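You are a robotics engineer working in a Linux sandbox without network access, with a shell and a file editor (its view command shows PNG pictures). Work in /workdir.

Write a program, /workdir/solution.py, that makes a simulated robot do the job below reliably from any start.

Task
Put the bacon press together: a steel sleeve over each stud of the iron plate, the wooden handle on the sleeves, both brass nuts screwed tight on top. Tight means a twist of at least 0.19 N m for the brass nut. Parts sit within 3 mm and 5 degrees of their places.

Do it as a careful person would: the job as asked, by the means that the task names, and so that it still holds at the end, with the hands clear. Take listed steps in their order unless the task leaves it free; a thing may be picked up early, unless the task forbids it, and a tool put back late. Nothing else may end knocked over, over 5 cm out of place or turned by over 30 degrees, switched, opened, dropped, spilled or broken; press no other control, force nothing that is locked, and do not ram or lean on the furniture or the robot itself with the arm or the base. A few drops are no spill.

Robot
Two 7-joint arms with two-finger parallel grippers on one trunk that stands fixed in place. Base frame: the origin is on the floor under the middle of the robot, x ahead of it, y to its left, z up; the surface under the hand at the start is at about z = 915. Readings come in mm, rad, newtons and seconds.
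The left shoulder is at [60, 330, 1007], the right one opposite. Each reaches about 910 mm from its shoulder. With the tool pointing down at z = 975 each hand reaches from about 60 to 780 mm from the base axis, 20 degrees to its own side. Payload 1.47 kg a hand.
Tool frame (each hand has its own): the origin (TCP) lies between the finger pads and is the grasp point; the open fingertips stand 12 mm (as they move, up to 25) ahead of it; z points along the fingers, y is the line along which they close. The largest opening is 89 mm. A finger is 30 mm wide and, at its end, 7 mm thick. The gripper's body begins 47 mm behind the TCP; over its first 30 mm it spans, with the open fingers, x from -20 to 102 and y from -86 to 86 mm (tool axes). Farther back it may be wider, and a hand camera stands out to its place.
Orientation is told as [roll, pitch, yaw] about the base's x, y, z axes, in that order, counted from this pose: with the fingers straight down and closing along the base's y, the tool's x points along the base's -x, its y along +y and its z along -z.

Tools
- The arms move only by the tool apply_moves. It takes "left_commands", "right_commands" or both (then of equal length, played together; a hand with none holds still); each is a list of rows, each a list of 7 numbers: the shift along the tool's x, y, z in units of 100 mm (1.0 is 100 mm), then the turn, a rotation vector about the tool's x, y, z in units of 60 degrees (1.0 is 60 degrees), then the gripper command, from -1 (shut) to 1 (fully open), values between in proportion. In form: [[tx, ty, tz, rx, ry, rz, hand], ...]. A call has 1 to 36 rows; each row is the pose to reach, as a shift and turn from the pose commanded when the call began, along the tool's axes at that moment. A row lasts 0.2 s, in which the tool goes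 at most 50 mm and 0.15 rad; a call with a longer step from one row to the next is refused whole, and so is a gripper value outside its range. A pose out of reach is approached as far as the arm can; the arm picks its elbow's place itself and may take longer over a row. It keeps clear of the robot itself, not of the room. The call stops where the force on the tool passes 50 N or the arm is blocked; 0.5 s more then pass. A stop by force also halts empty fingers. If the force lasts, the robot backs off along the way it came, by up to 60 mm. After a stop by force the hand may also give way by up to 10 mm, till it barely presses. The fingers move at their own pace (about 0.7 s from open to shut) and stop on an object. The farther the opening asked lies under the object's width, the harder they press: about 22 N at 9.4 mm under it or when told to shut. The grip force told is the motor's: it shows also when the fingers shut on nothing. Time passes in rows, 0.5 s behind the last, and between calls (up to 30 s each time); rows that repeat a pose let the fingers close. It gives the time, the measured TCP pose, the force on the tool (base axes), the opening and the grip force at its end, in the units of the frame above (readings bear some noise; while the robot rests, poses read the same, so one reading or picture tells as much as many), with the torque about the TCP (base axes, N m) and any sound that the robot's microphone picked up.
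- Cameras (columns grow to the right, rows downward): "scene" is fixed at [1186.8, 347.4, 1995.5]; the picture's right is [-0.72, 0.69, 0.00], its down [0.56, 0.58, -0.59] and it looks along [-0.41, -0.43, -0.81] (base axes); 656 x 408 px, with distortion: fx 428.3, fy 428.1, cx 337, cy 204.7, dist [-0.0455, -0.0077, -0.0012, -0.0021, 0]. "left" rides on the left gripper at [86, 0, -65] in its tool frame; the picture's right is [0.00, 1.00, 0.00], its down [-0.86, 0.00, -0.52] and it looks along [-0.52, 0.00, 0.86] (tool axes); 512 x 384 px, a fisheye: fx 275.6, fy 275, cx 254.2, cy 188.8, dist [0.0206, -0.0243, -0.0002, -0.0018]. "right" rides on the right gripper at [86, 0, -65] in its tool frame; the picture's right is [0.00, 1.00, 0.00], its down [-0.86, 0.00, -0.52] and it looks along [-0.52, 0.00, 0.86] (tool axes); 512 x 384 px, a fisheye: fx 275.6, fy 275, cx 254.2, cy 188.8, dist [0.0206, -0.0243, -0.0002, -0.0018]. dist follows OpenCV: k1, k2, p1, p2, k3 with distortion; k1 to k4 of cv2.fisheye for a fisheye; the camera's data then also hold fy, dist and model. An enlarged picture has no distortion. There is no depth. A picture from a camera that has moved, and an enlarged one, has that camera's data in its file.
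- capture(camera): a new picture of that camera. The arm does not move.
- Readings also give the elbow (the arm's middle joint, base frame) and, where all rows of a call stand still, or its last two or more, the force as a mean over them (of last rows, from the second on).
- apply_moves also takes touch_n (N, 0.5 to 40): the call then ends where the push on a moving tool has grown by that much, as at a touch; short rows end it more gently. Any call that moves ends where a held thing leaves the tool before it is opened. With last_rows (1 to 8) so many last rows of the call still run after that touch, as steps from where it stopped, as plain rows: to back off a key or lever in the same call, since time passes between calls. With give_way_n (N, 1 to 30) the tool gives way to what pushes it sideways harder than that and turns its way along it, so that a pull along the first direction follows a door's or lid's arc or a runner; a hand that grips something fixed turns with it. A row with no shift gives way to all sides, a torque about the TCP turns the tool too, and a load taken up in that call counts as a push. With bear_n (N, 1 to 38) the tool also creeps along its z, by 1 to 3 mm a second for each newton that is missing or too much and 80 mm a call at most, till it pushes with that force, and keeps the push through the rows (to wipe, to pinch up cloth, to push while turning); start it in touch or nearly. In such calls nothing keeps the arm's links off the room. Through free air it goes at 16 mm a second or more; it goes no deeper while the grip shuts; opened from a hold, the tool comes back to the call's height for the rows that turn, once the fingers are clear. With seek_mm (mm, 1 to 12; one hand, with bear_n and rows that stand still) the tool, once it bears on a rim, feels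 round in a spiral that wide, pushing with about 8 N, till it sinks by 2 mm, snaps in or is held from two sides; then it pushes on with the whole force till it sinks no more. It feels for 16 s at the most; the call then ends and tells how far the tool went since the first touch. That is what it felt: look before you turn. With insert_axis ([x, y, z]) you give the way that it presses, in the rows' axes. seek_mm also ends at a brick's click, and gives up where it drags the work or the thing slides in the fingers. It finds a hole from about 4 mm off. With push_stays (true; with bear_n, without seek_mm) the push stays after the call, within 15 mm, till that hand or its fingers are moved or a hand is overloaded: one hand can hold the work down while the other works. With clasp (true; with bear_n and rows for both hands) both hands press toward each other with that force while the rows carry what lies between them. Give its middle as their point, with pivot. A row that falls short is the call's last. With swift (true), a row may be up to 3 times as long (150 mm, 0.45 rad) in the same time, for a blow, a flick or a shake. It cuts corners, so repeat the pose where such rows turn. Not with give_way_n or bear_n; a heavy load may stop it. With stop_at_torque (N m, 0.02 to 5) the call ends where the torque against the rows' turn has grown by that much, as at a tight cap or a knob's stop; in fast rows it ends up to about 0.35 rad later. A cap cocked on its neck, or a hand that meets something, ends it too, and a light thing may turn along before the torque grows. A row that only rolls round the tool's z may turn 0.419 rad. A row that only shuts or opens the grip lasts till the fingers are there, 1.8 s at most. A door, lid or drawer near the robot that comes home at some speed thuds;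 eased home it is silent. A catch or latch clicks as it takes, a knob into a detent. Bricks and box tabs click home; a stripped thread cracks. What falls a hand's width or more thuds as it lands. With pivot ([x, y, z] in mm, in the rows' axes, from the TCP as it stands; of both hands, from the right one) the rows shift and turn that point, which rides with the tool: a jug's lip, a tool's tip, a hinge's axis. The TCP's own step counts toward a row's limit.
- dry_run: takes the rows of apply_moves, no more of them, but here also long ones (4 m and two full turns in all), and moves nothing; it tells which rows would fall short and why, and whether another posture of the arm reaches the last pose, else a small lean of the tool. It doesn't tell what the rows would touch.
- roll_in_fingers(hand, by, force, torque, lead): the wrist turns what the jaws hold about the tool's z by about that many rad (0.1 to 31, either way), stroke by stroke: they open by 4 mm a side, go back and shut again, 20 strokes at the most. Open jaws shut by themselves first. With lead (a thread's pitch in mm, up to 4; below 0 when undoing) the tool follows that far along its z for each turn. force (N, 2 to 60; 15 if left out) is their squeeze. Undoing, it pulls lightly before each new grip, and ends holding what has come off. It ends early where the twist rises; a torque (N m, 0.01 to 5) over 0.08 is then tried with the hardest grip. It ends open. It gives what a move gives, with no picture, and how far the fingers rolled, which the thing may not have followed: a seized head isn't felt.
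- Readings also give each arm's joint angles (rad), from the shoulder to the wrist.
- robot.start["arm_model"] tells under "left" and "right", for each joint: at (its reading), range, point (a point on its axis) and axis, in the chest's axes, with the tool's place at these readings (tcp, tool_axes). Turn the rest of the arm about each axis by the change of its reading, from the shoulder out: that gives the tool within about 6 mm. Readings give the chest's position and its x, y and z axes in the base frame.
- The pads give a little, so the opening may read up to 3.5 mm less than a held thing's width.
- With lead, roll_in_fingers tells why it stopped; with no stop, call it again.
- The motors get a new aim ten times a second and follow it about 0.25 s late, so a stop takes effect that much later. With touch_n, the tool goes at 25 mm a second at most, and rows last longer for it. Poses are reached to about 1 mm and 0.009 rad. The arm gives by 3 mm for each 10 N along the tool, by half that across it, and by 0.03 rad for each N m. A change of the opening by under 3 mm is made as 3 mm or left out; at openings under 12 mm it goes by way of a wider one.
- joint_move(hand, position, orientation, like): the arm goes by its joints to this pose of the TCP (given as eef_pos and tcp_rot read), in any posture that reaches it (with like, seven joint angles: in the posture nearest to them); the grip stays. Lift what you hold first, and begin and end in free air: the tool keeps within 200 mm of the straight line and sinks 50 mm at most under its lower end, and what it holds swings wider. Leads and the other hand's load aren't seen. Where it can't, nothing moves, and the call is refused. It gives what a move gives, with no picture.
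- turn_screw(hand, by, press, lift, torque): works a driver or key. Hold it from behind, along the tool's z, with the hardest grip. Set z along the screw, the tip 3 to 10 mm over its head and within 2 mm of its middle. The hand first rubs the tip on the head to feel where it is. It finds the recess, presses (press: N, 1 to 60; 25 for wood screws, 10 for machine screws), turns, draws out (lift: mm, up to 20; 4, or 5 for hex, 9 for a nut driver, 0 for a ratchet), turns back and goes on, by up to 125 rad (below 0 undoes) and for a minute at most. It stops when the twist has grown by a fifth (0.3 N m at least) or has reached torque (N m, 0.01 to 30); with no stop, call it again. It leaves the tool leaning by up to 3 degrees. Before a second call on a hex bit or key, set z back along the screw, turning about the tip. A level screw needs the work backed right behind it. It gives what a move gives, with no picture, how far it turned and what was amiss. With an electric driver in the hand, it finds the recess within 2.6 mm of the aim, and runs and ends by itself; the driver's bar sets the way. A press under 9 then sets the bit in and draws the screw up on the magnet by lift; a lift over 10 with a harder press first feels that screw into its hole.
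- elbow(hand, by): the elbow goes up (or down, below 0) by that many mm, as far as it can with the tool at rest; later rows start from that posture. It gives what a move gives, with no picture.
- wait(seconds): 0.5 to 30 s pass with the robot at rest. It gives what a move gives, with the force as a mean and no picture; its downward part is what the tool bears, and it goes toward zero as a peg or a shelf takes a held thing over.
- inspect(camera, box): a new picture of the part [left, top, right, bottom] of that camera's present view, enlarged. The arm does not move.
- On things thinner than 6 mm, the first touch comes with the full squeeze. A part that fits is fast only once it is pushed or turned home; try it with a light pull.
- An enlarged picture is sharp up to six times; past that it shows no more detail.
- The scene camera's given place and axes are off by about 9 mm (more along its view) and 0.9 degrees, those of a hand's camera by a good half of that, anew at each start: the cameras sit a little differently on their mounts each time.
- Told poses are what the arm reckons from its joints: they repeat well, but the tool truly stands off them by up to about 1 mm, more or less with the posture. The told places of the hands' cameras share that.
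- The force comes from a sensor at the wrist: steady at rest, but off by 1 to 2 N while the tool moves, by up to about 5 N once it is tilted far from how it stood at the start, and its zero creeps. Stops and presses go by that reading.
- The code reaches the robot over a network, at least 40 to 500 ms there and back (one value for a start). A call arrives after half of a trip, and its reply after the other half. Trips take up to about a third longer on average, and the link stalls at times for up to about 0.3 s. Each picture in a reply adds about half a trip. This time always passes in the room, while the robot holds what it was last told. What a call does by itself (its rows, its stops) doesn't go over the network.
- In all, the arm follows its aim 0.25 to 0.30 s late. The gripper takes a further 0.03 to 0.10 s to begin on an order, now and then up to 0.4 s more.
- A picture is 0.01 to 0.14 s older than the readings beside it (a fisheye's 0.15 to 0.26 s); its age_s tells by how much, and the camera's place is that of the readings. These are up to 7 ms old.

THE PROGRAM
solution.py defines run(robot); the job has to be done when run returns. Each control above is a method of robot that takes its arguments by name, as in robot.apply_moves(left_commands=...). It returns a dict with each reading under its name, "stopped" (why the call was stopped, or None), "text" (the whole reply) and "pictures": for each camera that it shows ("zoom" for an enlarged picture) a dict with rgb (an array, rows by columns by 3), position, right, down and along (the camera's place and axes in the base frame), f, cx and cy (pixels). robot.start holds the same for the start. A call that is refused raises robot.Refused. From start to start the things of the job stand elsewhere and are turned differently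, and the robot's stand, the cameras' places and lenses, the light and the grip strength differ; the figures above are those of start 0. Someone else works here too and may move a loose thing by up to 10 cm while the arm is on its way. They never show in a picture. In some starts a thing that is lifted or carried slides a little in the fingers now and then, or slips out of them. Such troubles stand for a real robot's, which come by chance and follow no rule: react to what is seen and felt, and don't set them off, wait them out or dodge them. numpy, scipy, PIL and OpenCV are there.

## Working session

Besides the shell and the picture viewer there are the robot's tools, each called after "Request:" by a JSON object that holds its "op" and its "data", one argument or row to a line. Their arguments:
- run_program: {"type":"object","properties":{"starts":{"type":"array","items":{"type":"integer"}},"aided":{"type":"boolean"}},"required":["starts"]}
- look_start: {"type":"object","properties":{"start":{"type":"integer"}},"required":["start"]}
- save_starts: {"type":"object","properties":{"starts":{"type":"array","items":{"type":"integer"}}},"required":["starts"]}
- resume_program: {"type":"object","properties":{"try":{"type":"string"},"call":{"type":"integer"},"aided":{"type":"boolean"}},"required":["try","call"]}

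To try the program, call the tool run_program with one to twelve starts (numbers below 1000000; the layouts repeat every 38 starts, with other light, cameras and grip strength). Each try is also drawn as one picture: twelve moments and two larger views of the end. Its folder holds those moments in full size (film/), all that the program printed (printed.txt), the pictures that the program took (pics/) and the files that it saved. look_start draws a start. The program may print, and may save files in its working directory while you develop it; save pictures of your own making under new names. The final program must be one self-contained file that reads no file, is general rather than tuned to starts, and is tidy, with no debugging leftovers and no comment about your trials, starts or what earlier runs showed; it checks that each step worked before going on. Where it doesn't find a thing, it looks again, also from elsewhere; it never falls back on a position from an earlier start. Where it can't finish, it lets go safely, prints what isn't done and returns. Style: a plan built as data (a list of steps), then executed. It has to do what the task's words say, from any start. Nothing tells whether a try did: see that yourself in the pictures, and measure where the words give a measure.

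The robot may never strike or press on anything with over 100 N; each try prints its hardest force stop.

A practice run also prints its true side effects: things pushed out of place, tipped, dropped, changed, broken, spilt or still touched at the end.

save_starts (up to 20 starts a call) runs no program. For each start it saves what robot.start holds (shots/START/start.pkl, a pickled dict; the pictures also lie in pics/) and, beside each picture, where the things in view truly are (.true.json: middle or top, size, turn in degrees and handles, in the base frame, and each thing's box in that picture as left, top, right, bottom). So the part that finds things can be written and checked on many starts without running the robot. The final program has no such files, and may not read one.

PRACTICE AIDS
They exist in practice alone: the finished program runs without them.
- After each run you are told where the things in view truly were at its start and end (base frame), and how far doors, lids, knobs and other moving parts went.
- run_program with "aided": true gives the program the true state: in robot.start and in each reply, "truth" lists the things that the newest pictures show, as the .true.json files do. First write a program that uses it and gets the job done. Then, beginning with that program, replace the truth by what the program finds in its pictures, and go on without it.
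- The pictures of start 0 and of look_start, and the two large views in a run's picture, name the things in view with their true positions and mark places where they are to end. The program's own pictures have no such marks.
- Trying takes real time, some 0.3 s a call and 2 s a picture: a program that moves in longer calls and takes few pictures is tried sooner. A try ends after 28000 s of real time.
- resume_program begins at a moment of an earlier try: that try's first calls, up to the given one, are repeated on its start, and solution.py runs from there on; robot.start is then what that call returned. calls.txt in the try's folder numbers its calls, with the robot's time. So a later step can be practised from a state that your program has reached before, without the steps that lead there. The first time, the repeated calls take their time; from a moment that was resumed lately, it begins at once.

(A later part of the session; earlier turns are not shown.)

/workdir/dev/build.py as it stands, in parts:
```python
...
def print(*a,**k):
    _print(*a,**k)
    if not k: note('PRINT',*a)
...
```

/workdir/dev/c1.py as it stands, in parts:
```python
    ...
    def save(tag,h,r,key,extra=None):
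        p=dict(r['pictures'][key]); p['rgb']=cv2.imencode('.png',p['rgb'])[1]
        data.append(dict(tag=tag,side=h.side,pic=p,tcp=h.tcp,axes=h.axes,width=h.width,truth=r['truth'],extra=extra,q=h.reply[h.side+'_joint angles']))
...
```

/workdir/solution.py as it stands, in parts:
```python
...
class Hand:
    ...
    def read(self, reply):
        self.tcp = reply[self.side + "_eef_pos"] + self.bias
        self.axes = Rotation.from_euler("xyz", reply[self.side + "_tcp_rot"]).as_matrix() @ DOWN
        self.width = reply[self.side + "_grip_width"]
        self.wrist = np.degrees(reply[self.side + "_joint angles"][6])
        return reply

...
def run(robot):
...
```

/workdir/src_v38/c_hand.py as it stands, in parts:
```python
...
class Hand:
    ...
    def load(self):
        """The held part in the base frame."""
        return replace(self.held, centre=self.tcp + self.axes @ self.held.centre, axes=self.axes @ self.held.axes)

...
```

```bash
cd /workdir && sed -n 700,1020p solution.py
```

```text
        return "torque asked" in (reply["stopped"] or "")


# Choosing grips

LEANS = np.arange(-26.0, 65.0, 6.0)
LARGEST_SWING = 78.0
PAD = np.mgrid[-10.0:10.5, 0.0:1.0, -6.5:9.0:0.5].reshape(3, -1).T


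@dataclass(frozen=True, eq=False)
class Grip:
    """A tool pose that takes a part, the part as it then lies in the tool's frame, and how it is to stand next."""
    tcp: np.ndarray
    axes: np.ndarray
    held: Thing
    stance: np.ndarray
    cost: float
    for_studs: bool = False

    @property
    def opening(self):
        return np.ptp(self.held.cloud()[:, 1]) + SPARE

    @property
    def manner(self):
        return (self.for_studs, *np.r_[self.held.centre / 40.0, self.held.axes.flat, self.stance.flat].round(2))

    def variants(self):
        """This grip, and the same with either edge of the pads, for a part that lies against something."""
        yield self
        for aside in np.outer([9.0, -9.0], [1.0, 0.0, 0.0]):
            yield replace(self, tcp=self.tcp + self.axes @ aside, cost=self.cost + 3.5,
                          held=replace(self.held, centre=self.held.centre - aside))

    def unlike(self, other):
        return max(np.abs(np.subtract(self.manner, other.manner)).max(), np.abs(self.axes - other.axes).max())


def pose_for(held, target):
    """The tool pose that brings a held part to a target."""
    axes = target.axes @ held.axes.T
    return target.centre - axes @ held.centre, axes


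def carried(thing):
    """The thing at the height where it passes over the studs."""
    return thing.at(max(CLEAR + thing.depth, thing.centre[2]))


def grips_on(part):
    """Grips that put an upright part on the studs, turn a fallen one toward upright, or just move one."""
    kind = part.kind
    start = bearing(part.axes[:, 2 if kind.round and not part.plumb else 0])
    for heading in start + np.arange(0.0, 360.0, 15.0 if kind.round else 180.0):
        axes = yawed(heading).T @ part.axes
        if part.upright:
            yield from mounting_grip(part, heading, 0.0).variants()
            yield from (mounting_grip(part, heading, lean) for lean in (10.0, 20.0, 30.0))
        if not kind.round:
            pitch = -elevation(axes[:, 0]) * np.sign(axes[0, 0])
            for roll, lean, along in product([0.0] if abs(axes[2, 2]) > 0.7 else [90.0, -90.0], (0.0, 20.0),
                                             (0.0, 22.0, -22.0, 44.0, -44.0)):
                yield from moving_grips(part, heading, pitch + lean, (roll, pitch), (0.53 * roll, 0.0), along)
        elif not part.upright:
            yield from righting_grips(part, heading, axes[:, 2])


def righting_grips(part, heading, hole):
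    """Grips on a fallen round part, whose hole points a given way in the heading's axes."""
    if abs(hole[1]) < 0.15:
        period = 360.0 if part.kind is NUT else 180.0
        pitches = np.degrees(np.arctan2(hole[0], hole[2])) + period * np.arange(-1, 2)
        for pitch, lean in product(pitches[np.abs(pitches) < period / 2 + 8.0], LEANS):
            swing = -np.clip(pitch, -LARGEST_SWING, LARGEST_SWING)
            if LEANS[0] <= lean + swing <= LEANS[-1]:
                yield from moving_grips(part, heading, lean, (0.0, pitch), (0.0, pitch + swing))
    if part.plumb or (abs(hole[1]) > 0.9 and abs(hole[0]) < 0.1):
        lie = (180.0 if part.plumb else -90.0 * np.sign(hole[1]), 0.0)
        for grip in moving_grips(part, heading, 0.0, lie, lie):
            yield from replace(grip, cost=grip.cost + 10.0).variants()


def mounting_grip(part, heading, lean):
    kind, axes, touch = part.kind, tool_axes(heading, lean), -0.2 * lean
    rise = max(kind.height / 2 - kind.bite, 2.5 + (15.0 + touch) * np.sin(np.radians(lean)) - kind.height / 2)
    tcp = part.centre + UP * rise - axes @ [touch, 0.0, FINGERTIP]
    held = Thing(kind, (part.centre - tcp) @ axes, tool_axes(0.0, lean).T)
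    return Grip(tcp, axes, held, np.eye(3), lean / 12.0, for_studs=True)


def moving_grips(part, heading, lean, lie, stance, along=0.0):
    """The fullest holds that keep the fingertips off the floor, as the part lies and in its next stance.

    Both are given as a roll and a pitch. The second hold also keeps the fingertips above the plate's edge.
    """
    axes, lie, stance = tool_axes(heading, lean), posed(*lie), posed(*stance)
    turned_so = tool_axes(0.0, lean).T @ lie
    held = Thing(part.kind, -along * turned_so[:, 0], turned_so)
    cloud = held.cloud()
    corner = [15.0, (np.ptp(cloud[:, 1]) + SPARE) / 2 + 7.0, 0.0]
    rooms = [PAD @ down + (cloud @ down).max() - np.abs(down) @ corner
             for down in (-held.axes @ lie[2], -held.axes @ stance[2])]
    x, _, z = (PAD[:, None] + cloud[cloud[:, 1] > cloud[:, 1].max() - 0.05]).T
    holds = np.clip(np.minimum(15.0 - np.abs(x), -z), 0.0, 8.0).sum(0) - 0.01 * np.abs(PAD[:, 0])
    for room in (2.0, PLATE.height + 3.0):
        allowed = holds * (rooms[0] > room) * (rooms[1] > 2.0)
        if allowed.max() > 2.5:
            taken = replace(held, centre=held.centre + PAD[allowed.argmax()] + UP * FINGERTIP)
            cost = abs(lean) / 24.0 + 24.0 / allowed.max() + abs(along) / 30.0
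            yield Grip(part.centre - axes @ taken.centre, axes, taken, stance, cost)


def clearance(tcp, axes, opening, points):
    """Least distance between the gripper and some points."""
    gap = opening / 2
    boxes = np.array([[-15, 15, gap + 8, 3, 26], [-15, 15, gap + 18, -20, 3], [-20, 20, gap + 42, -77, -20],
                      [20, 102, 35, -95, -47], [-45, 45, 66, -250, -77]])
    x, y, z = ((points - tcp) @ axes).T[:, :, None]
    beyond = [np.maximum(boxes[:, 0] - x, x - boxes[:, 1]), np.abs(y) - boxes[:, 2],
              np.maximum(boxes[:, 3] - z, z - boxes[:, 4])]
    return np.linalg.norm(np.maximum(beyond, 0.0), axis=0).min()


def crowding(tcp, axes, opening, obstacles):
    """A cost that grows as the open gripper comes near other things."""
    room = clearance(tcp, axes, opening, obstacles)
    return max(0.0, 16.0 - room) / 3.0 + 12.0 * max(0.0, 2.5 - room)


# The job

STATIONS = [("left", [390.0, 190.0, 1190.0], 0.0), ("right", [390.0, -190.0, 1190.0], 0.0),
            ("left", [570.0, 170.0, 1170.0], 5.0), ("right", [570.0, -170.0, 1170.0], -5.0),
            ("left", [520.0, 0.0, 1150.0], 90.0), ("right", [520.0, 0.0, 1150.0], -90.0),
            ("left", [520.0, 360.0, 1170.0], 30.0), ("right", [520.0, -360.0, 1170.0], -30.0)]
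CALIBRATION_VIEWS = [(50.0, 0.0, [40.0, 0.0, 190.0]), (50.0, 0.0, [0.0, 0.0, 110.0]),
                     (110.0, 0.0, [10.0, 45.0, 110.0]), (110.0, 0.0, [10.0, -45.0, 110.0]),
                     (180.0, 0.0, [0.0, 0.0, 110.0]), (180.0, 25.0, [0.0, 0.0, 120.0]),
                     (180.0, 0.0, [60.0, 0.0, 110.0]), (240.0, 0.0, [0.0, 0.0, 110.0])]
ROLLS = [(12.0, 0.36), (12.0, 0.36), (12.0, 0.36), (7.0, 0.36), (4.0, 0.26), (6.0, 0.26), (12.0, 0.23)]
TRIES = 6
CARRY_STEP = 18.0
HANDIEST = [430.0, 0.0]


class Scene:
    """What is known of the counter: the plate, which of its seats are filled, the loose parts and the bare places."""

    def __init__(self, filled=()):
        self.plate, self.filled, self.loose = None, set(filled), []
        self.counter, self.bare = np.zeros((2, *Chart.GROUND.shape[:2]), bool)

    def mounted(self, kind):
        return sum(other is kind for other, _ in self.filled)

    def missing(self, kind):
        return kind.count > self.mounted(kind) + sum(thing.kind is kind for thing in self.loose)

    def seats(self, kind):
        offsets = [] if not self.plate else [STUD_OFFSET, -STUD_OFFSET] if kind.round else [0.0]
        return [Thing(kind, self.plate.centre + offset * self.plate.axes[:, 0], self.plate.axes).at(kind.seat)
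                for offset in offsets]

    def free_seats(self, kind):
        return [seat for index, seat in enumerate(self.seats(kind)) if (kind, index) not in self.filled]

    def known(self, kind):
        return ([seat for index, seat in enumerate(self.seats(kind)) if (kind, index) in self.filled]
                + [thing for thing in self.loose if thing.kind is kind])

    def fill(self, part):
        """Count a part as mounted if it is at a seat."""
        for index, seat in enumerate(self.seats(part.kind)):
            if part.upright and apart(part.centre, seat.centre) < 14.0 and abs(part.centre[2] - seat.centre[2]) < 12.0:
                self.filled.add((part.kind, index))
                return True
        return False

    def over_plate(self, point):
        return self.plate and (np.abs((point - self.plate.centre) @ self.plate.axes)[:2] < [86.0, 54.0]).all()

    def floor(self, point):
        return COUNTER + PLATE.height if self.over_plate(point) else COUNTER

    def rested(self, view, part):
        """A part whose height was judged by its size, set on a surface that lies within the error of that."""
        for floor in (self.floor(view.slid_to(part, COUNTER + part.depth).foot), HANDLE_TOP):
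            if abs(part.centre[2] - part.depth - floor) < ((view.place[2] - floor) / 65.0) ** 2:
                return view.slid_to(part, floor + part.depth)
        return part

    def standing(self, apart_from=None):
        """Points that fill everything known to stand above the plate's top."""
        clouds = [thing.cloud() for kind in PARTS for thing in self.known(kind) if thing is not apart_from]
        studs = [np.linspace(seat.at(COUNTER).centre, seat.at(STUD_TIP).centre, 16) for seat in self.seats(SLEEVE)]
        return np.vstack(clouds + studs + [np.zeros((1, 3))])

    def obstacles(self, part):
        return np.vstack([self.standing(part)] + ([] if self.over_plate(part.foot) else [self.plate.cloud()]))

    def spots(self, kind):
        """Costs and places for setting a part down: on bare counter, well in from its edge and easy to reach."""
        free = Chart.shrunk(self.bare, kind.length / 2 + 26.0)[::15, ::15]
        places, inland = Chart.GROUND[::15, ::15][free], Chart.margin(self.counter)[::15, ::15][free]
        costs = apart(places.T, HANDIEST) / 100.0 + np.maximum(180.0 - inland, 0.0) / 18.0
        return sorted(zip(costs, places), key=lambda spot: spot[0])[:20]


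class Job:
    def __init__(self, robot):
        self.robot = robot
        self.hands = {side: Hand(robot, side) for side in ("left", "right")}
        self.scene, self.stale = Scene(), True
        self.stations, self.refuge, self.failed_grips = list(STATIONS), None, []

    def use(self, hand):
        for other in self.hands.values():
            if other is not hand:
                other.park()
        hand.get_ready()
        return hand

    # Looking round

    def survey(self):
        """Look from one station after another until all is found, and from both sides if a part has fallen."""
        scene = Scene(self.scene.filled)
        for index, station in enumerate(self.stations):
            self.scan(scene, *station)
            complete = scene.plate and not any(scene.missing(kind) for kind in PARTS)
            if complete and (index or all(part.upright for part in scene.loose)):
                break
        if not scene.plate:
            raise Mishap("the plate is nowhere to be seen")
        self.scene, self.stale = scene, False

    def scan(self, scene, side, tcp, heading):
        hand = self.use(self.hands[side])
        hand.go(np.array(tcp), tool_axes(heading), opening=0.0)
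        view = hand.capture()
        chart = Chart(view, hand.sees(Chart.GROUND))
        scene.counter |= chart.counter
        scene.bare |= chart.bare
        scene.plate = scene.plate or self.find_plate(view, chart)
        for kind in PARTS:
            if scene.missing(kind) and self.refuge and self.refuge.kind is kind:
                self.check_seats(scene, hand, kind)
            if scene.missing(kind) and (scene.plate or not scene.filled):
                self.find_parts(scene, hand, view, chart, kind)

    def find_plate(self, view, chart):
        """The plate, with its ends named as before."""
        way = self.scene.plate.axes[:, 0] if self.scene.plate else np.array([0.0, 1.0, 0.0])
        for guess in chart.patches(PLATE):
            plate = view.fit(guess.at(COUNTER + PLATE.height / 2), level(guess, 16.0, 6.0), 2.0)
            if plate.score > 1.4:
                return plate if plate.axes[:, 0] @ way > 0.0 else replace(plate, axes=yawed(180.0) @ plate.axes)
        return None

    def check_seats(self, scene, hand, kind):
        """See whether a part that got away has landed at a seat; only a slanting view tells its height."""
        for seat in scene.free_seats(kind):
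            if hand.sees(seat.cloud()).all() and elevation(hand.camera()[0] - seat.centre) < 70.0:
                view = hand.look(seat, 15.0)
                found = view.fit(seat, level(seat, 6.0, 3.0) + [view.nearer(seat, 6.0)], 0.6 if kind.round else 1.2)
                if found.score > SURE and found.support > 0.2:
                    scene.fill(found)

    def find_parts(self, scene, hand, view, chart, kind):
        """Look closely at the places where a picture hints most at a part that is not yet known."""
        if kind is SLEEVE:
            guesses = [view.recognise(speck, [scene.floor(speck.centre)], 18.0, 1.5) for speck in chart.specks()]
            guesses = [replace(guess, axes=np.eye(3)) for guess in sorted(guesses, key=lambda guess: -guess.support)
                       if guess.score > 0.55 and guess.support > 0.0 and chart.on_counter(guess)]
        else:
            guesses = chart.patches(kind)
        floors, looked = [COUNTER - 18.0, kind.seat - kind.height / 2 + 10.0], []
        for guess in guesses:
            explained = [thing.cloud() for thing in scene.known(kind) + scene.known(NUT)] + looked
            if scene.missing(kind) and len(looked) < 5 and not any(view.hides(e, guess.centre) for e in explained):
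                looked.append(guess.centre[None])
                close = hand.look(guess, 25.0)
                found = close.recognise(guess, floors, 15.0, 0.9 if kind.round else 1.8)
                if found.credible and not scene.fill(found):
                    part = scene.rested(close, found)
                    floating = part is found and not (part.upright or part.plumb)
                    fresh = all(apart(part.centre, other.centre) > 17.0 for other in scene.known(kind))
                    if fresh and not floating and chart.on_counter(part):
                        scene.loose.append(part)

    def calibrate(self, side):
        """Find how the camera sits on a hand from views of one round part."""
        hand, scene = self.hands[side], Scene()
        for station in (station for station in STATIONS if station[0] == side):
            self.scan(scene, *station)
            marks = [thing for thing in scene.loose if thing.kind.round and thing.upright]
            if marks:
                break
        else:
            raise Mishap(f"the {side} camera sees no round part")
        mark = min(marks, key=lambda thing: abs(apart(thing.centre, hand.shoulder) - 430.0))
        face = UP * mark.kind.height / 2
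        mark, top = mark.at(COUNTER + face[2]), COUNTER + mark.kind.height
        sightings, stands, misses = [], [], []
        for heading, lean, offset in CALIBRATION_VIEWS:
            axes = tool_axes(hand.azimuth(mark.centre) + hand.sign * heading, lean)
            hand.go(hand.drawn_in(mark.centre + face - axes @ offset, axes), axes)
            span, reading = 20.0 if len(sightings) < 2 else 10.0, hand.tcp - hand.bias
            view = hand.look(mark, span + 4.0)
            stands.append((hand.axes, view.lens["position"] - reading))
            found = view.fit(mark, level(mark, span) + [view.nearer(mark, span)], 0.7)
            if found.score > SURE:
                sightings.append((view, view.project(found.centre + face)))
                hand.fix, point, misses = bundle(sightings, np.r_[mark.centre[:2], top])
                mark = replace(mark, centre=point - face)
        hand.align(stands)
        if len(sightings) < 6 or np.std(misses) > 0.6:
            hand.fix = np.zeros(6)
            raise Mishap(f"the {side} camera's views do not agree")
```

```bash
cd /workdir && sed -n 1020,1300p solution.py
```

```text
    # Fetching and fitting a part

    def fit(self, kind, number):
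        """See to it that so many parts of a kind are on the studs."""
        for _ in range(7):
            if self.stale:
                self.survey()
            if self.scene.mounted(kind) >= number:
                return
            self.stale = True
            hand, part, planned, target = self.choose(kind)
            self.scene.loose.remove(part)
            part = self.hover(hand, part, planned)
            grip = min(grips_on(part), key=planned.unlike, default=None)
            if not grip or grip.unlike(planned) > 0.25:
                self.scene.loose.append(part)
                self.stale = False
                continue
            self.refuge = replace(part, axes=grip.axes @ grip.held.axes)
            self.pick(hand, self.refuge, grip)
            if target.centre[2] == kind.seat:
                self.mount(hand, target)
                self.stale = False
            else:
                self.set_down(hand, target)
        raise Mishap(f"the {kind.name} is not on the studs")

    def choose(self, kind):
        """The easiest way to bring a part to a seat, or else to a spot from where that can be done."""
        ways = [way for part in self.scene.loose if part.kind is kind
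                for hand in self.hands.values() for way in self.ways(hand, part)]
        if not ways:
            raise Mishap(f"no {kind.name} is in sight and within reach")
        return min(ways, key=lambda way: way[0])[1:]

    def ways(self, hand, part):
        """Each grip and target that a hand can manage with a part, after its cost."""
        obstacles, spots, routes = self.scene.obstacles(part), self.scene.spots(part.kind), {}
        for grip in grips_on(part):
            lifted = grip.tcp + carried(part).centre - part.centre
            poses = [(tcp, grip.axes) for tcp in (grip.tcp, hand.backed_off(grip.tcp, grip.axes), lifted)]
            cost = hand.strain(poses) + grip.cost
            if cost == np.inf:
                continue
            cost += crowding(grip.tcp, grip.axes, grip.opening, obstacles) + 8.0 * hand.screened(part, grip, obstacles)
            cost += 6.0 * sum(apart(grip.tcp, other.tcp) < 20.0 and abs(grip.axes[:, 1] @ other.axes[:, 1]) > 0.85
                              for other in self.failed_grips)
            if grip.manner not in routes:
                routes[grip.manner] = sorted(self.routes(hand, part, grip, spots), key=lambda route: route[0])[:24]
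            for extra, target in routes[grip.manner]:
                swing = hand.wrist_at(*pose_for(grip.held, target)) - hand.wrist_at(grip.tcp, grip.axes)
                extra += abs(swing) / 150.0 + apart(part.centre, target.centre) / 400.0
                yield cost + extra, hand, part, grip, target

    def routes(self, hand, part, grip, spots):
        """Costs and targets for a part in a grip: free seats if it can go there, and else spots on the counter."""
        def reachable(place, step):
            for yaw in np.arange(0.0, 360.0, step):
                target = replace(place, axes=yawed(yaw) @ place.axes)
                strain = hand.strain([pose_for(grip.held, thing) for thing in (target, carried(target))])
                if strain < np.inf:
                    yield strain, target

        seats = self.scene.free_seats(part.kind) if grip.for_studs else []
        laid = replace(part, axes=grip.stance)
        obstacles = np.vstack([self.scene.standing(part), self.scene.plate.cloud()])
        return [route for seat in seats for route in reachable(seat, 20.0 if part.kind.round else 180.0)] or [
            (10.0 + cost + strain + crowding(*pose_for(grip.held, target), grip.opening, obstacles), target)
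            for cost, place in spots
            for strain, target in reachable(replace(laid, centre=place).at(COUNTER + laid.depth), 30.0)]

    def failed(self, grip, reason):
        """The mishap of a grip that came to nothing; the next try looks from elsewhere and grips otherwise."""
        self.failed_grips.append(grip)
        self.stations.append(self.stations.pop(0))
        return Mishap(reason)

    def hover(self, hand, part, grip):
        """The part as it shows from close by, just before it is gripped."""
        self.use(hand).go(hand.backed_off(grip.tcp, grip.axes), grip.axes, opening=grip.opening)
        view, floor = hand.look(part, 16.0), part.foot[2]
        seen = view.recognise(part, [floor - 10.0, floor + 10.0], 12.0, 0.7 if part.kind.round else 1.4)
        confirmed = seen.score > SURE and seen.support > 0.2 and apart(seen.centre, part.centre) < 5.0
        if not (confirmed or seen.credible):
            raise self.failed(grip, f"the {part.kind.name} is no longer where it was")
        return self.scene.rested(view, seen)

    def pick(self, hand, part, grip):
        """Feel the way down to a part, take it and lift it."""
        kind = part.kind
        hand.go(hand.drawn_in(hand.backed_off(grip.tcp, grip.axes), grip.axes), grip.axes)
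        if hand.move(grip.tcp, grip.axes, step=2.5, touch_n=4.0) and np.linalg.norm(hand.tcp - grip.tcp) > 3.0:
            raise self.failed(grip, f"the fingers met something on their way to the {kind.name}")
        hand.set_opening(0.0)
        if abs(hand.width + 1.0 + SPARE - grip.opening) > 3.0:
            raise self.failed(grip, f"the fingers did not close on the {kind.name}")
        hand.take(self.gauge(hand, part) if grip.for_studs else part)
        hand.go(hand.tcp + carried(part).centre - part.centre, hand.axes, step=CARRY_STEP)

    def gauge(self, hand, part):
        """The part as it stands in the shut fingers; the size in which a round one shows trues the camera's height."""
        view = hand.look(part, 8.0)
        seen = view.fit(part, level(part, 4.0, 2.0), 0.4)
        if seen.score < SURE:
            return part
        if part.kind.round:
            seen = view.fit(seen, level(seen, 0.5) + [view.nearer(seen, 1.5)], 0.3)
            hand.fix[:3] += (part.centre - seen.centre)[2] * view.axes[2]
        return seen.at(part.centre[2])

    def check_hold(self, hand):
        """Measure again how the part lies in the fingers: it may have slid down, or have been shoved askew."""
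        view = hand.look(hand.load(), 12.0)
        part, across = hand.load(), hand.axes[:, 1]
        sliding = [shift(UP, 12.0), shift(across, 0.0)]
        seen = view.fit(part, sliding, 0.4)
        if seen.score < 0.75 * part.score:
            shoved = view.fit(part, sliding + [view.nearer(part, 10.0), spin(part, across, 25.0)], 0.7)
            seen = shoved if shoved.score > seen.score + 0.3 else seen
        if seen.score < FAINT:
            raise Mishap(f"the {part.kind.name} cannot be made out in the fingers")
        hand.take(seen)

    def mount(self, hand, seat):
        """Put the held part over the stud or studs, lower it to its seat and see that it stays there."""
        kind = seat.kind
        for _ in range(3):
            seat = self.aim(hand, seat)
            if self.lower(hand, seat):
                break
            hand.raise_load()
        else:
            raise Mishap(f"the {kind.name} does not go down on the stud")
        seat = replace(seat, centre=hand.load().at(kind.seat).centre)
        hand.release()
        seen = hand.look(seat, 10.0).fit(seat, level(seat, 3.0, 2.0), 0.5 if kind.round else 1.0)
        if seen.score < FAINT or not self.scene.fill(seen):
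            raise Mishap(f"the {kind.name} is not to be seen at its seat")

    def aim(self, hand, seat):
        """The seat as this hand's camera finds it from close by, beside the part that it holds."""
        kind = seat.kind
        tcp, axes = pose_for(hand.held, carried(seat))
        across = axes[:, 1]
        back = unit(np.cross(across, UP))
        asides = [tcp + 22.0 * back] if kind.round else [tcp + 42.0 * back + s * 40.0 * across for s in (1, -1)]
        aside = max(asides, key=lambda place: hand.slack(place, axes))
        hand.go(hand.drawn_in(aside, axes), axes, step=CARRY_STEP)
        tips = []
        for offset in [0.0] if kind.round else [STUD_OFFSET, -STUD_OFFSET]:
            guess = Thing(STUD, seat.centre + offset * seat.axes[:, 0], np.eye(3)).at(STUD_TIP)
            stud = hand.look(guess, 10.0).fit(guess, level(guess, 11.0), 0.45)
            if stud.score < SURE:
                raise Mishap("the stud is not where it was")
            tips.append(stud.centre)
        self.check_hold(hand)
        axes = seat.axes if kind.round else yawed(bearing(tips[0] - tips[1]))
        return Thing(kind, np.mean(tips, axis=0), axes).at(kind.seat)

    def lower(self, hand, seat):
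        """Thread the held part on by feel; tells whether it came to rest on its seat."""
        kind = seat.kind
        home, axes = pose_for(hand.held, seat)
        rim = home + UP * (STUD_TIP - kind.seat + kind.height / 2)
        hand.settle(rim + UP * 4.0, axes)
        if hand.move(rim - UP * 4.5, axes, step=0.8, touch_n=4.0) and hand.tcp[2] > rim[2] - 3.0:
            down = [float(value) for value in -hand.axes[2]]
            hand.rows([np.zeros(6)] * 3, bear_n=6.0, seek_mm=2.5, insert_axis=down)
            if hand.tcp[2] > rim[2] - 3.0:
                return False
        for above, step, push in ((5.0, 4.0, 9.0), (-3.0, 0.8, 5.0)):
            if hand.tcp[2] > home[2] + above + 0.5:
                hand.move(np.r_[hand.tcp[:2], home[2] + above], step=step, touch_n=push)
        return hand.tcp[2] < home[2] + 2.5

    def set_down(self, hand, target):
        """Stand the held part on what is beneath a target."""
        hand.go(*pose_for(hand.held, carried(target)), step=CARRY_STEP)
        tcp, axes = pose_for(hand.held, target)
        if not hand.move(tcp + UP * 14.0, axes, step=5.0, touch_n=5.0):
            hand.move(tcp - UP * 6.0, axes, step=1.0, touch_n=3.5)
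        hand.release()

    # Screwing a nut tight

    def tighten(self, index):
        """Run a nut down until the wrist feels the twist, and see that it then sits on the handle."""
        if self.stale:
            self.survey()
        self.stale = True
        seat = self.scene.seats(NUT)[index]
        hand = self.use(min(self.hands.values(), key=lambda hand: apart(hand.shoulder, seat.centre)))
        heading = hand.azimuth(seat.centre) + 180.0
        nut = self.view_nut(hand, seat, heading)
        tcp, axes = hand.rolling_pose(nut, heading)
        hand.go(hand.drawn_in(hand.backed_off(tcp, axes), axes), axes, step=15.0)
        if hand.move(tcp, axes, step=3.0, touch_n=4.0):
            raise Mishap("the fingers met something on their way to the nut")
        for angle, twist in ROLLS:
            if hand.roll(nut, angle, twist):
                break
            nut = self.measure_nut(hand, nut, 6.0)
        else:
            raise Mishap("the nut does not come tight")
        hand.set_opening(NUT.width + SPARE)
        hand.withdraw()
        if self.view_nut(hand, nut, heading).centre[2] - NUT.height / 2 > HANDLE_TOP + 3.0:
            raise Mishap("the nut is stuck above the handle")
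        self.stale = False

    def view_nut(self, hand, guess, heading):
        """Measure a nut on its stud from nearly straight above."""
        axes = tool_axes(heading)
        hand.go(hand.drawn_in(guess.at(NUT.seat).centre - axes @ [60.0, 0.0, 56.0], axes), axes,
                opening=NUT.width + SPARE)
        return self.measure_nut(hand, guess, 13.0)

    def measure_nut(self, hand, guess, span):
        view = hand.look(guess, span + 4.0)
        nut = view.fit(guess, level(guess, span) + [view.nearer(guess, 0.7 * span)], 0.6)
        if nut.score < SURE:
            raise Mishap("no nut is to be seen on the stud")
        return nut

    # Ending

    def let_go(self):
        """Set down what a hand still holds and draw the hands back."""
        self.stale = True
        for hand in self.hands.values():
            if hand.held:
                hand.raise_load()
                self.set_down(hand, self.refuge)
            if np.linalg.norm(hand.tcp - hand.home) > 10.0:
                hand.set_opening(max(hand.width, HANDLE.width + SPARE))
                hand.park()

    def clear(self):
        for hand in self.hands.values():
            hand.park()

    def attempt(self, title, action, *arguments):
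        """Try a step, and try it again after each mishap; tells whether it is done."""
        for _ in range(TRIES):
            try:
                action(self, *arguments)
                return True
            except (Mishap, self.robot.Refused) as trouble:
                print(f"{title}: {trouble}")
            try:
                self.let_go()
            except (Mishap, self.robot.Refused) as trouble:
                print(f"letting go: {trouble}")
        return False


PLAN = [
    ("calibrate the left camera", Job.calibrate, "left"),
    ("calibrate the right camera", Job.calibrate, "right"),
    ("find the plate and the parts", Job.survey),
    ("put a sleeve over the first stud", Job.fit, SLEEVE, 1),
    ("put a sleeve over the second stud", Job.fit, SLEEVE, 2),
    ("put the handle on the sleeves", Job.fit, HANDLE, 1),
    ("put the first nut on", Job.fit, NUT, 1),
    ("put the second nut on", Job.fit, NUT, 2),
    ("screw the first nut tight", Job.tighten, 0),
    ("screw the second nut tight", Job.tighten, 1),
]


def run(robot):
    job, undone = Job(robot), list(PLAN)
    while undone and job.attempt(*undone[0]):
        undone.pop(0)
    job.attempt("take the hands clear", Job.clear)
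    if undone:
        print("Not done: " + "; ".join(step[0] for step in undone))
    else:
        print("The press is assembled and both nuts are tight.")
```

```bash
cd /workdir && python - <<'E'
s=open('dev/final_v38.py').read()
s=s.replace('def run(robot):\n','def run(robot):\n    if robot.start["t"] > 1.0:\n        return\n')
open('solution.py','w').write(s)
E
diff solution.py dev/final_v38.py
```

```text
1292,1293d1291
<     if robot.start["t"] > 1.0:
<         return
```

Request:
{"op": "resume_program", "data": {
  "try": "038_start28",
  "call": 203
}}

```text
start 28: the program ran to its end; ended at 430 s after 0 calls; force stops 0; side effects: none; picture: runs/039_start28/film.png
truly, at the start (base frame, mm): cast iron press plate middle [527.0, 37.0, 954.0], turned -92.0 degrees; steel sleeve middle [664.0, -110.0, 933.0], turned -45.0 degrees; steel sleeve middle [514.0, 191.0, 933.0], turned 58.0 degrees; wooden press handle middle [382.0, 193.0, 924.0], turned -94.0 degrees; brass nut middle [626.0, 26.0, 922.0], turned 93.0 degrees; brass nut middle [575.0, -114.0, 922.0], turned 23.0 degrees
truly, at the end (base frame, mm): cast iron press plate middle [527.0, 37.0, 954.0], turned -92.0 degrees; steel sleeve middle [527.0, -8.0, 944.0], turned -36.0 degrees; steel sleeve middle [529.0, 82.0, 944.0], turned 47.0 degrees; wooden press handle middle [528.0, 38.0, 971.0], turned -91.0 degrees; brass nut middle [529.0, 82.0, 993.0], turned 101.0 degrees; brass nut middle [526.0, -8.0, 993.0], turned 37.0 degrees; serving platter middle [780.0, 140.0, 929.0], turned -90.0 degrees
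```

Request:
{"op": "resume_program", "data": {
  "try": "038_start29",
  "call": 205
}}

```text
start 29: the program ran to its end; ended at 413 s after 0 calls; force stops 0; side effects: none; picture: runs/040_start29/film.png
truly, at the start (base frame, mm): cast iron press plate middle [606.0, -26.0, 954.0], turned -97.0 degrees; steel sleeve middle [492.0, 181.0, 933.0], turned 152.0 degrees; steel sleeve middle [672.0, 163.0, 933.0], turned 106.0 degrees; wooden press handle middle [405.0, 92.0, 924.0], turned -94.0 degrees; brass nut middle [495.0, -102.0, 922.0], turned 152.0 degrees; brass nut middle [416.0, -80.0, 922.0], turned -156.0 degrees
truly, at the end (base frame, mm): cast iron press plate middle [606.0, -26.0, 954.0], turned -97.0 degrees; steel sleeve middle [600.0, -71.0, 944.0], turned 133.0 degrees; steel sleeve middle [611.0, 19.0, 944.0], turned 99.0 degrees; wooden press handle middle [606.0, -27.0, 971.0], turned -97.0 degrees; brass nut middle [600.0, -71.0, 993.0], turned 145.0 degrees; brass nut middle [611.0, 18.0, 993.0], turned -136.0 degrees; serving platter middle [830.0, 90.0, 929.0], turned -90.0 degrees
```

Request:
{"op": "resume_program", "data": {
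  "try": "038_start30",
  "call": 270
}}

```text
start 30: the program ran to its end; ended at 545 s after 0 calls; force stops 0; side effects: none; picture: runs/041_start30/film.png
truly, at the start (base frame, mm): cast iron press plate middle [557.0, 12.0, 954.0], turned -71.0 degrees; steel sleeve middle [409.0, 124.0, 933.0], turned 113.0 degrees; steel sleeve middle [591.0, 268.0, 933.0], turned 166.0 degrees; wooden press handle middle [531.0, 235.0, 924.0], turned -74.0 degrees; brass nut middle [427.0, 1.0, 922.0], turned -22.0 degrees; brass nut middle [681.0, -80.0, 922.0], turned 136.0 degrees
truly, at the end (base frame, mm): cast iron press plate middle [556.0, 13.0, 954.0], turned -71.0 degrees; steel sleeve middle [542.0, 55.0, 944.0], turned 113.0 degrees; steel sleeve middle [571.0, -30.0, 944.0], turned 135.0 degrees; wooden press handle middle [556.0, 12.0, 971.0], turned -71.0 degrees; brass nut middle [541.0, 55.0, 993.0], turned -9.0 degrees; brass nut middle [571.0, -30.0, 993.0], turned -153.0 degrees; serving platter middle [780.0, 140.0, 929.0], turned -90.0 degrees
```

Request:
{"op": "resume_program", "data": {
  "try": "038_start31",
  "call": 195
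}}

```text
start 31: the program ran to its end; ended at 352 s after 0 calls; force stops 0; side effects: none; picture: runs/042_start31/film.png
truly, at the start (base frame, mm): cast iron press plate middle [514.0, -65.0, 954.0], turned -88.0 degrees; steel sleeve middle [627.0, 31.0, 933.0], turned 115.0 degrees; steel sleeve middle [447.0, 94.0, 933.0], turned -170.0 degrees; wooden press handle middle [549.0, 148.0, 924.0], turned -45.0 degrees; brass nut middle [696.0, -209.0, 922.0], turned -146.0 degrees; brass nut middle [394.0, -269.0, 922.0], turned -153.0 degrees
truly, at the end (base frame, mm): cast iron press plate middle [514.0, -65.0, 954.0], turned -88.0 degrees; steel sleeve middle [516.0, -110.0, 944.0], turned 112.0 degrees; steel sleeve middle [513.0, -20.0, 944.0], turned -170.0 degrees; wooden press handle middle [514.0, -66.0, 971.0], turned -88.0 degrees; brass nut middle [512.0, -20.0, 993.0], turned -123.0 degrees; brass nut middle [516.0, -110.0, 993.0], turned -134.0 degrees; serving platter middle [780.0, 40.0, 929.0], turned -90.0 degrees
```

Request:
{"op": "resume_program", "data": {
  "try": "038_start32",
  "call": 376
}}

```text
start 32: the program ran to its end; ended at 898 s after 0 calls; force stops 0; side effects: none; picture: runs/043_start32/film.png
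truly, at the start (base frame, mm): cast iron press plate middle [667.0, 44.0, 954.0], turned -90.0 degrees; steel sleeve middle [626.0, 230.0, 933.0], turned -151.0 degrees; steel sleeve middle [668.0, 158.0, 933.0], turned 65.0 degrees; wooden press handle middle [712.0, 252.0, 924.0], turned -47.0 degrees; brass nut middle [580.0, -82.0, 922.0], turned 74.0 degrees; brass nut middle [567.0, -19.0, 922.0], turned 108.0 degrees
truly, at the end (base frame, mm): cast iron press plate middle [667.0, 43.0, 954.0], turned -90.0 degrees; steel sleeve middle [667.0, 88.0, 944.0], turned -166.0 degrees; steel sleeve middle [667.0, -1.0, 944.0], turned 87.0 degrees; wooden press handle middle [667.0, 44.0, 971.0], turned -91.0 degrees; brass nut middle [667.0, -2.0, 993.0], turned 33.0 degrees; brass nut middle [667.0, 88.0, 993.0], turned 117.0 degrees; serving platter middle [930.0, 140.0, 929.0], turned -90.0 degrees
```

Request:
{"op": "resume_program", "data": {
  "try": "038_start33",
  "call": 203
}}

```text
start 33: the program ran to its end; ended at 476 s after 0 calls; force stops 0; side effects: none; picture: runs/044_start33/film.png
truly, at the start (base frame, mm): cast iron press plate middle [651.0, -104.0, 954.0], turned -94.0 degrees; steel sleeve middle [671.0, 121.0, 933.0], turned -165.0 degrees; steel sleeve middle [497.0, -110.0, 933.0], turned -101.0 degrees; wooden press handle middle [612.0, 101.0, 924.0], turned -79.0 degrees; brass nut middle [526.0, -202.0, 922.0], turned -38.0 degrees; brass nut middle [620.0, -260.0, 922.0], turned -34.0 degrees
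truly, at the end (base frame, mm): cast iron press plate middle [651.0, -104.0, 954.0], turned -94.0 degrees; steel sleeve middle [653.0, -60.0, 944.0], turned -174.0 degrees; steel sleeve middle [648.0, -148.0, 944.0], turned -108.0 degrees; wooden press handle middle [651.0, -104.0, 971.0], turned -94.0 degrees; brass nut middle [654.0, -59.0, 993.0], turned -26.0 degrees; brass nut middle [648.0, -149.0, 993.0], turned -22.0 degrees; serving platter middle [880.0, -10.0, 929.0], turned -90.0 degrees
```

Request:
{"op": "resume_program", "data": {
  "try": "038_start34",
  "call": 228
}}

```text
start 34: the program ran to its end; ended at 430 s after 0 calls; force stops 0; side effects: none; picture: runs/045_start34/film.png
truly, at the start (base frame, mm): cast iron press plate middle [528.0, -40.0, 954.0], turned -89.0 degrees; steel sleeve middle [459.0, 74.0, 933.0], turned -3.0 degrees; steel sleeve middle [621.0, -4.0, 933.0], turned 8.0 degrees; wooden press handle middle [577.0, 170.0, 924.0], turned -118.0 degrees; brass nut middle [556.0, -266.0, 922.0], turned -78.0 degrees; brass nut middle [379.0, 36.0, 922.0], turned 70.0 degrees
truly, at the end (base frame, mm): cast iron press plate middle [528.0, -40.0, 954.0], turned -89.0 degrees; steel sleeve middle [528.0, 5.0, 944.0], turned -1.0 degrees; steel sleeve middle [528.0, -86.0, 944.0], turned 4.0 degrees; wooden press handle middle [529.0, -40.0, 971.0], turned -90.0 degrees; brass nut middle [529.0, -85.0, 993.0], turned -58.0 degrees; brass nut middle [528.0, 5.0, 993.0], turned 76.0 degrees; serving platter middle [780.0, 90.0, 929.0], turned -90.0 degrees
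truly, parts that move: cutlery drawer slides from 0 (shut) to 480 (open) mm: 0 at the start, 0 to 0 on the way, 0 at the end
```

Request:
{"op": "resume_program", "data": {
  "try": "038_start35",
  "call": 328
}}

```text
start 35: the program ran to its end; ended at 691 s after 0 calls; force stops 0; side effects: none; picture: runs/046_start35/film.png
truly, at the start (base frame, mm): cast iron press plate middle [608.0, -29.0, 954.0], turned -103.0 degrees; steel sleeve middle [562.0, 94.0, 933.0], turned 113.0 degrees; steel sleeve middle [659.0, 95.0, 933.0], turned -102.0 degrees; wooden press handle middle [574.0, 203.0, 924.0], turned -117.0 degrees; brass nut middle [503.0, 80.0, 922.0], turned 177.0 degrees; brass nut middle [722.0, -160.0, 922.0], turned -90.0 degrees
truly, at the end (base frame, mm): cast iron press plate middle [607.0, -29.0, 954.0], turned -103.0 degrees; steel sleeve middle [618.0, 14.0, 944.0], turned 109.0 degrees; steel sleeve middle [597.0, -73.0, 944.0], turned -15.0 degrees; wooden press handle middle [608.0, -29.0, 971.0], turned -104.0 degrees; brass nut middle [597.0, -73.0, 993.0], turned 160.0 degrees; brass nut middle [618.0, 14.0, 993.0], turned -73.0 degrees; serving platter middle [830.0, 90.0, 929.0], turned -90.0 degrees
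```

Request:
{"op": "resume_program", "data": {
  "try": "038_start36",
  "call": 207
}}

```text
start 36: the program ran to its end; ended at 439 s after 0 calls; force stops 0; side effects: none; picture: runs/047_start36/film.png
truly, at the start (base frame, mm): cast iron press plate middle [496.0, 6.0, 954.0], turned -78.0 degrees; steel sleeve middle [659.0, -75.0, 933.0], turned 56.0 degrees; steel sleeve middle [599.0, 309.0, 933.0], turned 176.0 degrees; wooden press handle middle [492.0, 201.0, 924.0], turned -97.0 degrees; brass nut middle [541.0, -125.0, 922.0], turned 176.0 degrees; brass nut middle [378.0, 123.0, 922.0], turned 105.0 degrees
truly, at the end (base frame, mm): cast iron press plate middle [496.0, 6.0, 954.0], turned -78.0 degrees; steel sleeve middle [506.0, -39.0, 944.0], turned 67.0 degrees; steel sleeve middle [487.0, 50.0, 944.0], turned 141.0 degrees; wooden press handle middle [496.0, 5.0, 971.0], turned -78.0 degrees; brass nut middle [506.0, -38.0, 993.0], turned -172.0 degrees; brass nut middle [486.0, 50.0, 993.0], turned 92.0 degrees; serving platter middle [780.0, 140.0, 929.0], turned -90.0 degrees
truly, parts that move: cutlery drawer slides from 0 (shut) to 480 (open) mm: 0 at the start, 0 to 0 on the way, 0 at the end
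```

Request:
{"op": "resume_program", "data": {
  "try": "038_start37",
  "call": 196
}}

```text
start 37: the program ran to its end; ended at 404 s after 0 calls; force stops 0; side effects: none; picture: runs/048_start37/film.png
truly, at the start (base frame, mm): cast iron press plate middle [606.0, -127.0, 954.0], turned -97.0 degrees; steel sleeve middle [445.0, -40.0, 933.0], turned -38.0 degrees; steel sleeve middle [578.0, 154.0, 933.0], turned 48.0 degrees; wooden press handle middle [581.0, 57.0, 924.0], turned -73.0 degrees; brass nut middle [441.0, -138.0, 922.0], turned -84.0 degrees; brass nut middle [503.0, -353.0, 922.0], turned 85.0 degrees
truly, at the end (base frame, mm): cast iron press plate middle [606.0, -127.0, 954.0], turned -97.0 degrees; steel sleeve middle [612.0, -82.0, 944.0], turned -50.0 degrees; steel sleeve middle [600.0, -172.0, 944.0], turned 18.0 degrees; wooden press handle middle [606.0, -128.0, 971.0], turned -98.0 degrees; brass nut middle [600.0, -172.0, 993.0], turned -96.0 degrees; brass nut middle [611.0, -83.0, 993.0], turned 114.0 degrees; serving platter middle [830.0, -10.0, 929.0], turned -90.0 degrees
```

```bash
cd /workdir && cp dev/final_v38.py solution.py && cmp solution.py runs/038_start28/solution.py && echo restored
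```

```text
restored
```

```bash
cd /workdir && sed -n 150,215p runs/038_start34/calls.txt | tr '\n' ';'; echo; ls runs/038_start34/pics | grep png | tr '\n' ' '
```

```text
150 291.2 s apply_moves;151 293.0 s apply_moves;152 294.8 s apply_moves;153 294.9 s inspect;154 297.9 s apply_moves;155 298.8 s joint_move;156 301.1 s apply_moves;157 303.4 s apply_moves;158 304.3 s joint_move;159 306.5 s apply_moves;160 306.6 s inspect;161 308.0 s apply_moves;162 315.8 s apply_moves;163 317.8 s apply_moves;164 319.9 s apply_moves;165 322.7 s apply_moves;166 324.9 s apply_moves;167 326.6 s joint_move;168 328.8 s apply_moves;169 331.0 s apply_moves;170 331.9 s joint_move;171 335.3 s apply_moves;172 335.4 s capture;173 336.2 s inspect;174 336.5 s inspect;175 336.7 s inspect;176 337.3 s inspect;177 339.2 s apply_moves;178 341.7 s joint_move;179 343.9 s apply_moves;180 346.2 s apply_moves;181 347.0 s joint_move;182 349.2 s apply_moves;183 349.4 s inspect;184 350.9 s apply_moves;185 358.7 s apply_moves;186 360.7 s apply_moves;187 360.8 s inspect;188 363.1 s apply_moves;189 365.3 s apply_moves;190 365.4 s inspect;191 365.7 s inspect;192 367.0 s apply_moves;193 368.1 s apply_moves;194 369.1 s apply_moves;195 372.1 s apply_moves;196 374.3 s apply_moves;197 376.1 s apply_moves;198 377.6 s apply_moves;199 377.6 s inspect;200 380.1 s apply_moves;201 381.7 s joint_move;202 383.9 s apply_moves;203 386.1 s apply_moves;204 387.0 s joint_move;205 389.6 s apply_moves;206 389.7 s inspect;207 391.1 s apply_moves;208 398.9 s apply_moves;209 400.9 s apply_moves;210 401.0 s inspect;211 403.3 s apply_moves;212 406.2 s apply_moves;213 406.3 s inspect;214 406.6 s inspect;215 408.0 s apply_moves;
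000_left.png 000_right.png 000_scene.png 009_left.png 010_zoom.png 011_zoom.png 012_zoom.png 014_zoom.png 017_zoom.png 019_zoom.png 022_zoom.png 024_zoom.png 026_zoom.png 030_zoom.png 032_zoom.png 035_zoom.png 044_right.png 045_zoom.png 046_zoom.png 048_zoom.png 049_zoom.png 051_zoom.png 053_zoom.png 055_zoom.png 058_zoom.png 060_zoom.png 062_zoom.png 065_zoom.png 067_zoom.png 070_zoom.png 079_left.png 080_zoom.png 081_zoom.png 082_zoom.png 084_zoom.png 093_right.png 094_zoom.png 095_zoom.png 104_left.png 105_zoom.png 110_zoom.png 115_zoom.png 118_zoom.png 119_zoom.png 129_zoom.png 137_zoom.png 141_zoom.png 145_zoom.png 146_zoom.png 157_zoom.png 166_zoom.png 171_zoom.png 174_zoom.png 175_zoom.png 176_zoom.png 184_zoom.png 192_zoom.png 205_right.png 206_zoom.png 207_zoom.png 208_zoom.png 209_zoom.png 217_zoom.png 222_zoom.png 225_zoom.png 226_zoom.png 234_zoom.png 242_zoom.png 247_zoom.png 250_zoom.png 251_zoom.png 257_zoom.png 265_zoom.png 272_zoom.png 279_zoom.png 285_zoom.png 292_zoom.png 301_zoom.png 309_zoom.png 315_zoom.png 322_zoom.png 326_zoom.png 335_zoom.png 
```

```bash
cd /workdir && python - <<'E'
from PIL import Image, ImageDraw
import json
d='runs/038_start34/pics/'
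names=['044_right','192_zoom','205_right','206_zoom','207_zoom','208_zoom','209_zoom','217_zoom']
W=Image.new('RGB',(4*400,2*400))
for i,n in enumerate(names):
    im=Image.open(d+n+'.png').convert('RGB'); im.thumbnail((400,400))
    ImageDraw.Draw(im).text((4,4),n,fill=(255,0,0))
    W.paste(im,((i%4)*400,(i//4)*400))
    j=json.load(open(d+n+'.json'))
    print(n,{k:j[k] for k in j if k in('position','along')})
W.save('/tmp/s34.png')
E
```

```text
044_right {'position': [303.5, -188.6, 1254.7], 'along': [0.5195, 0.0011, -0.8545]}
192_zoom {'position': [441.6, 95.6, 1099.0], 'along': [-0.3627, -0.3687, -0.8558]}
205_right {'position': [302.7, -190.2, 1253.7], 'along': [0.5184, -0.0008, -0.8552]}
206_zoom {'position': [302.7, -190.1, 1253.6], 'along': [0.5183, -0.0012, -0.8552]}
207_zoom {'position': [302.7, -190.1, 1253.6], 'along': [0.5183, -0.0012, -0.8552]}
208_zoom {'position': [302.7, -190.1, 1253.6], 'along': [0.5183, -0.0012, -0.8552]}
209_zoom {'position': [302.7, -190.1, 1253.6], 'along': [0.5183, -0.0012, -0.8552]}
217_zoom {'position': [501.5, 53.2, 1099.0], 'along': [-0.3652, 0.3647, -0.8565]}
```

View /tmp/s34.png

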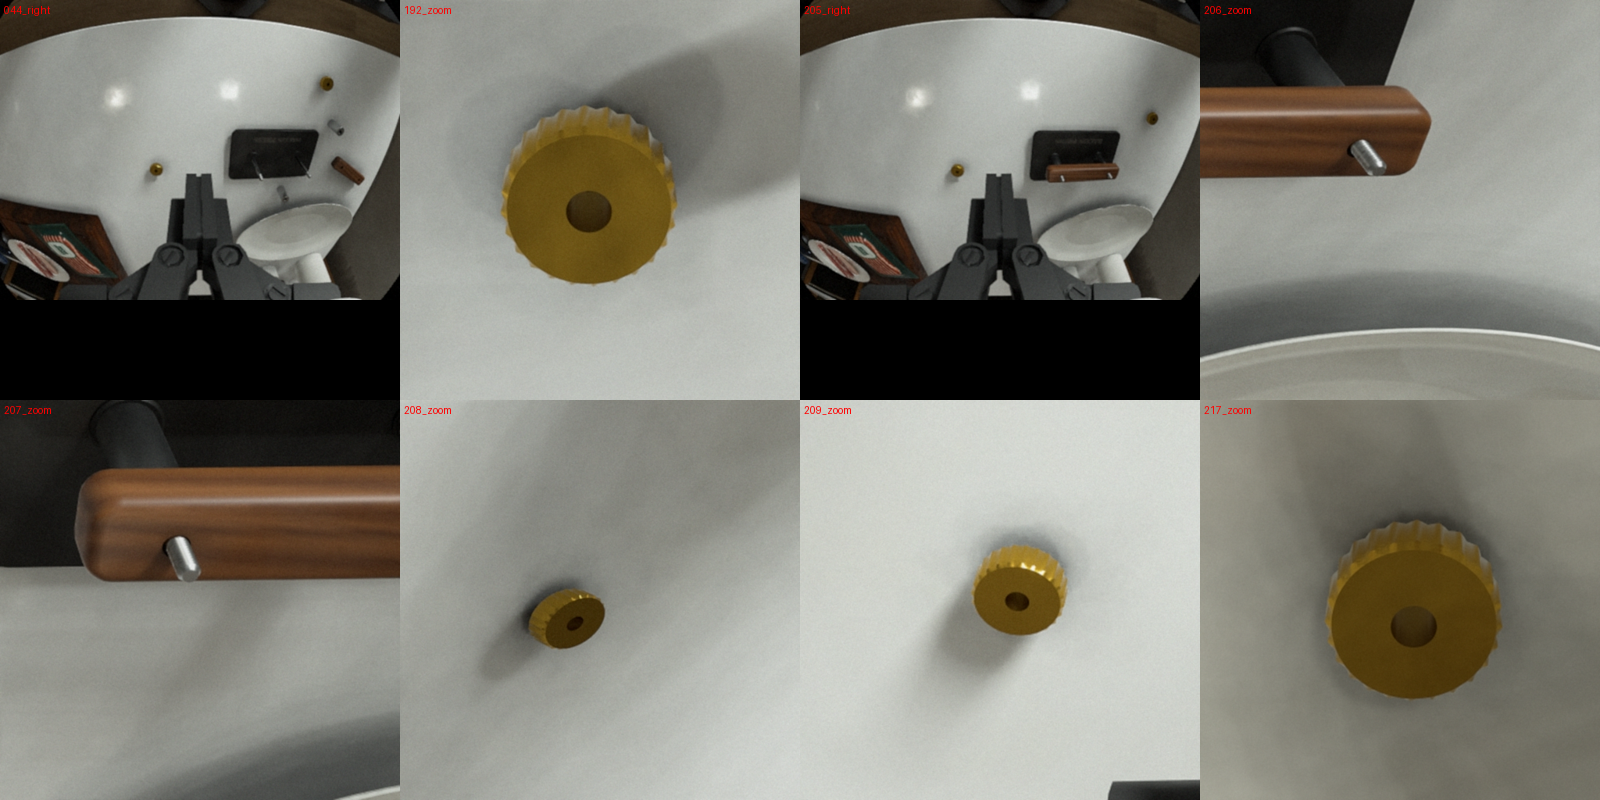

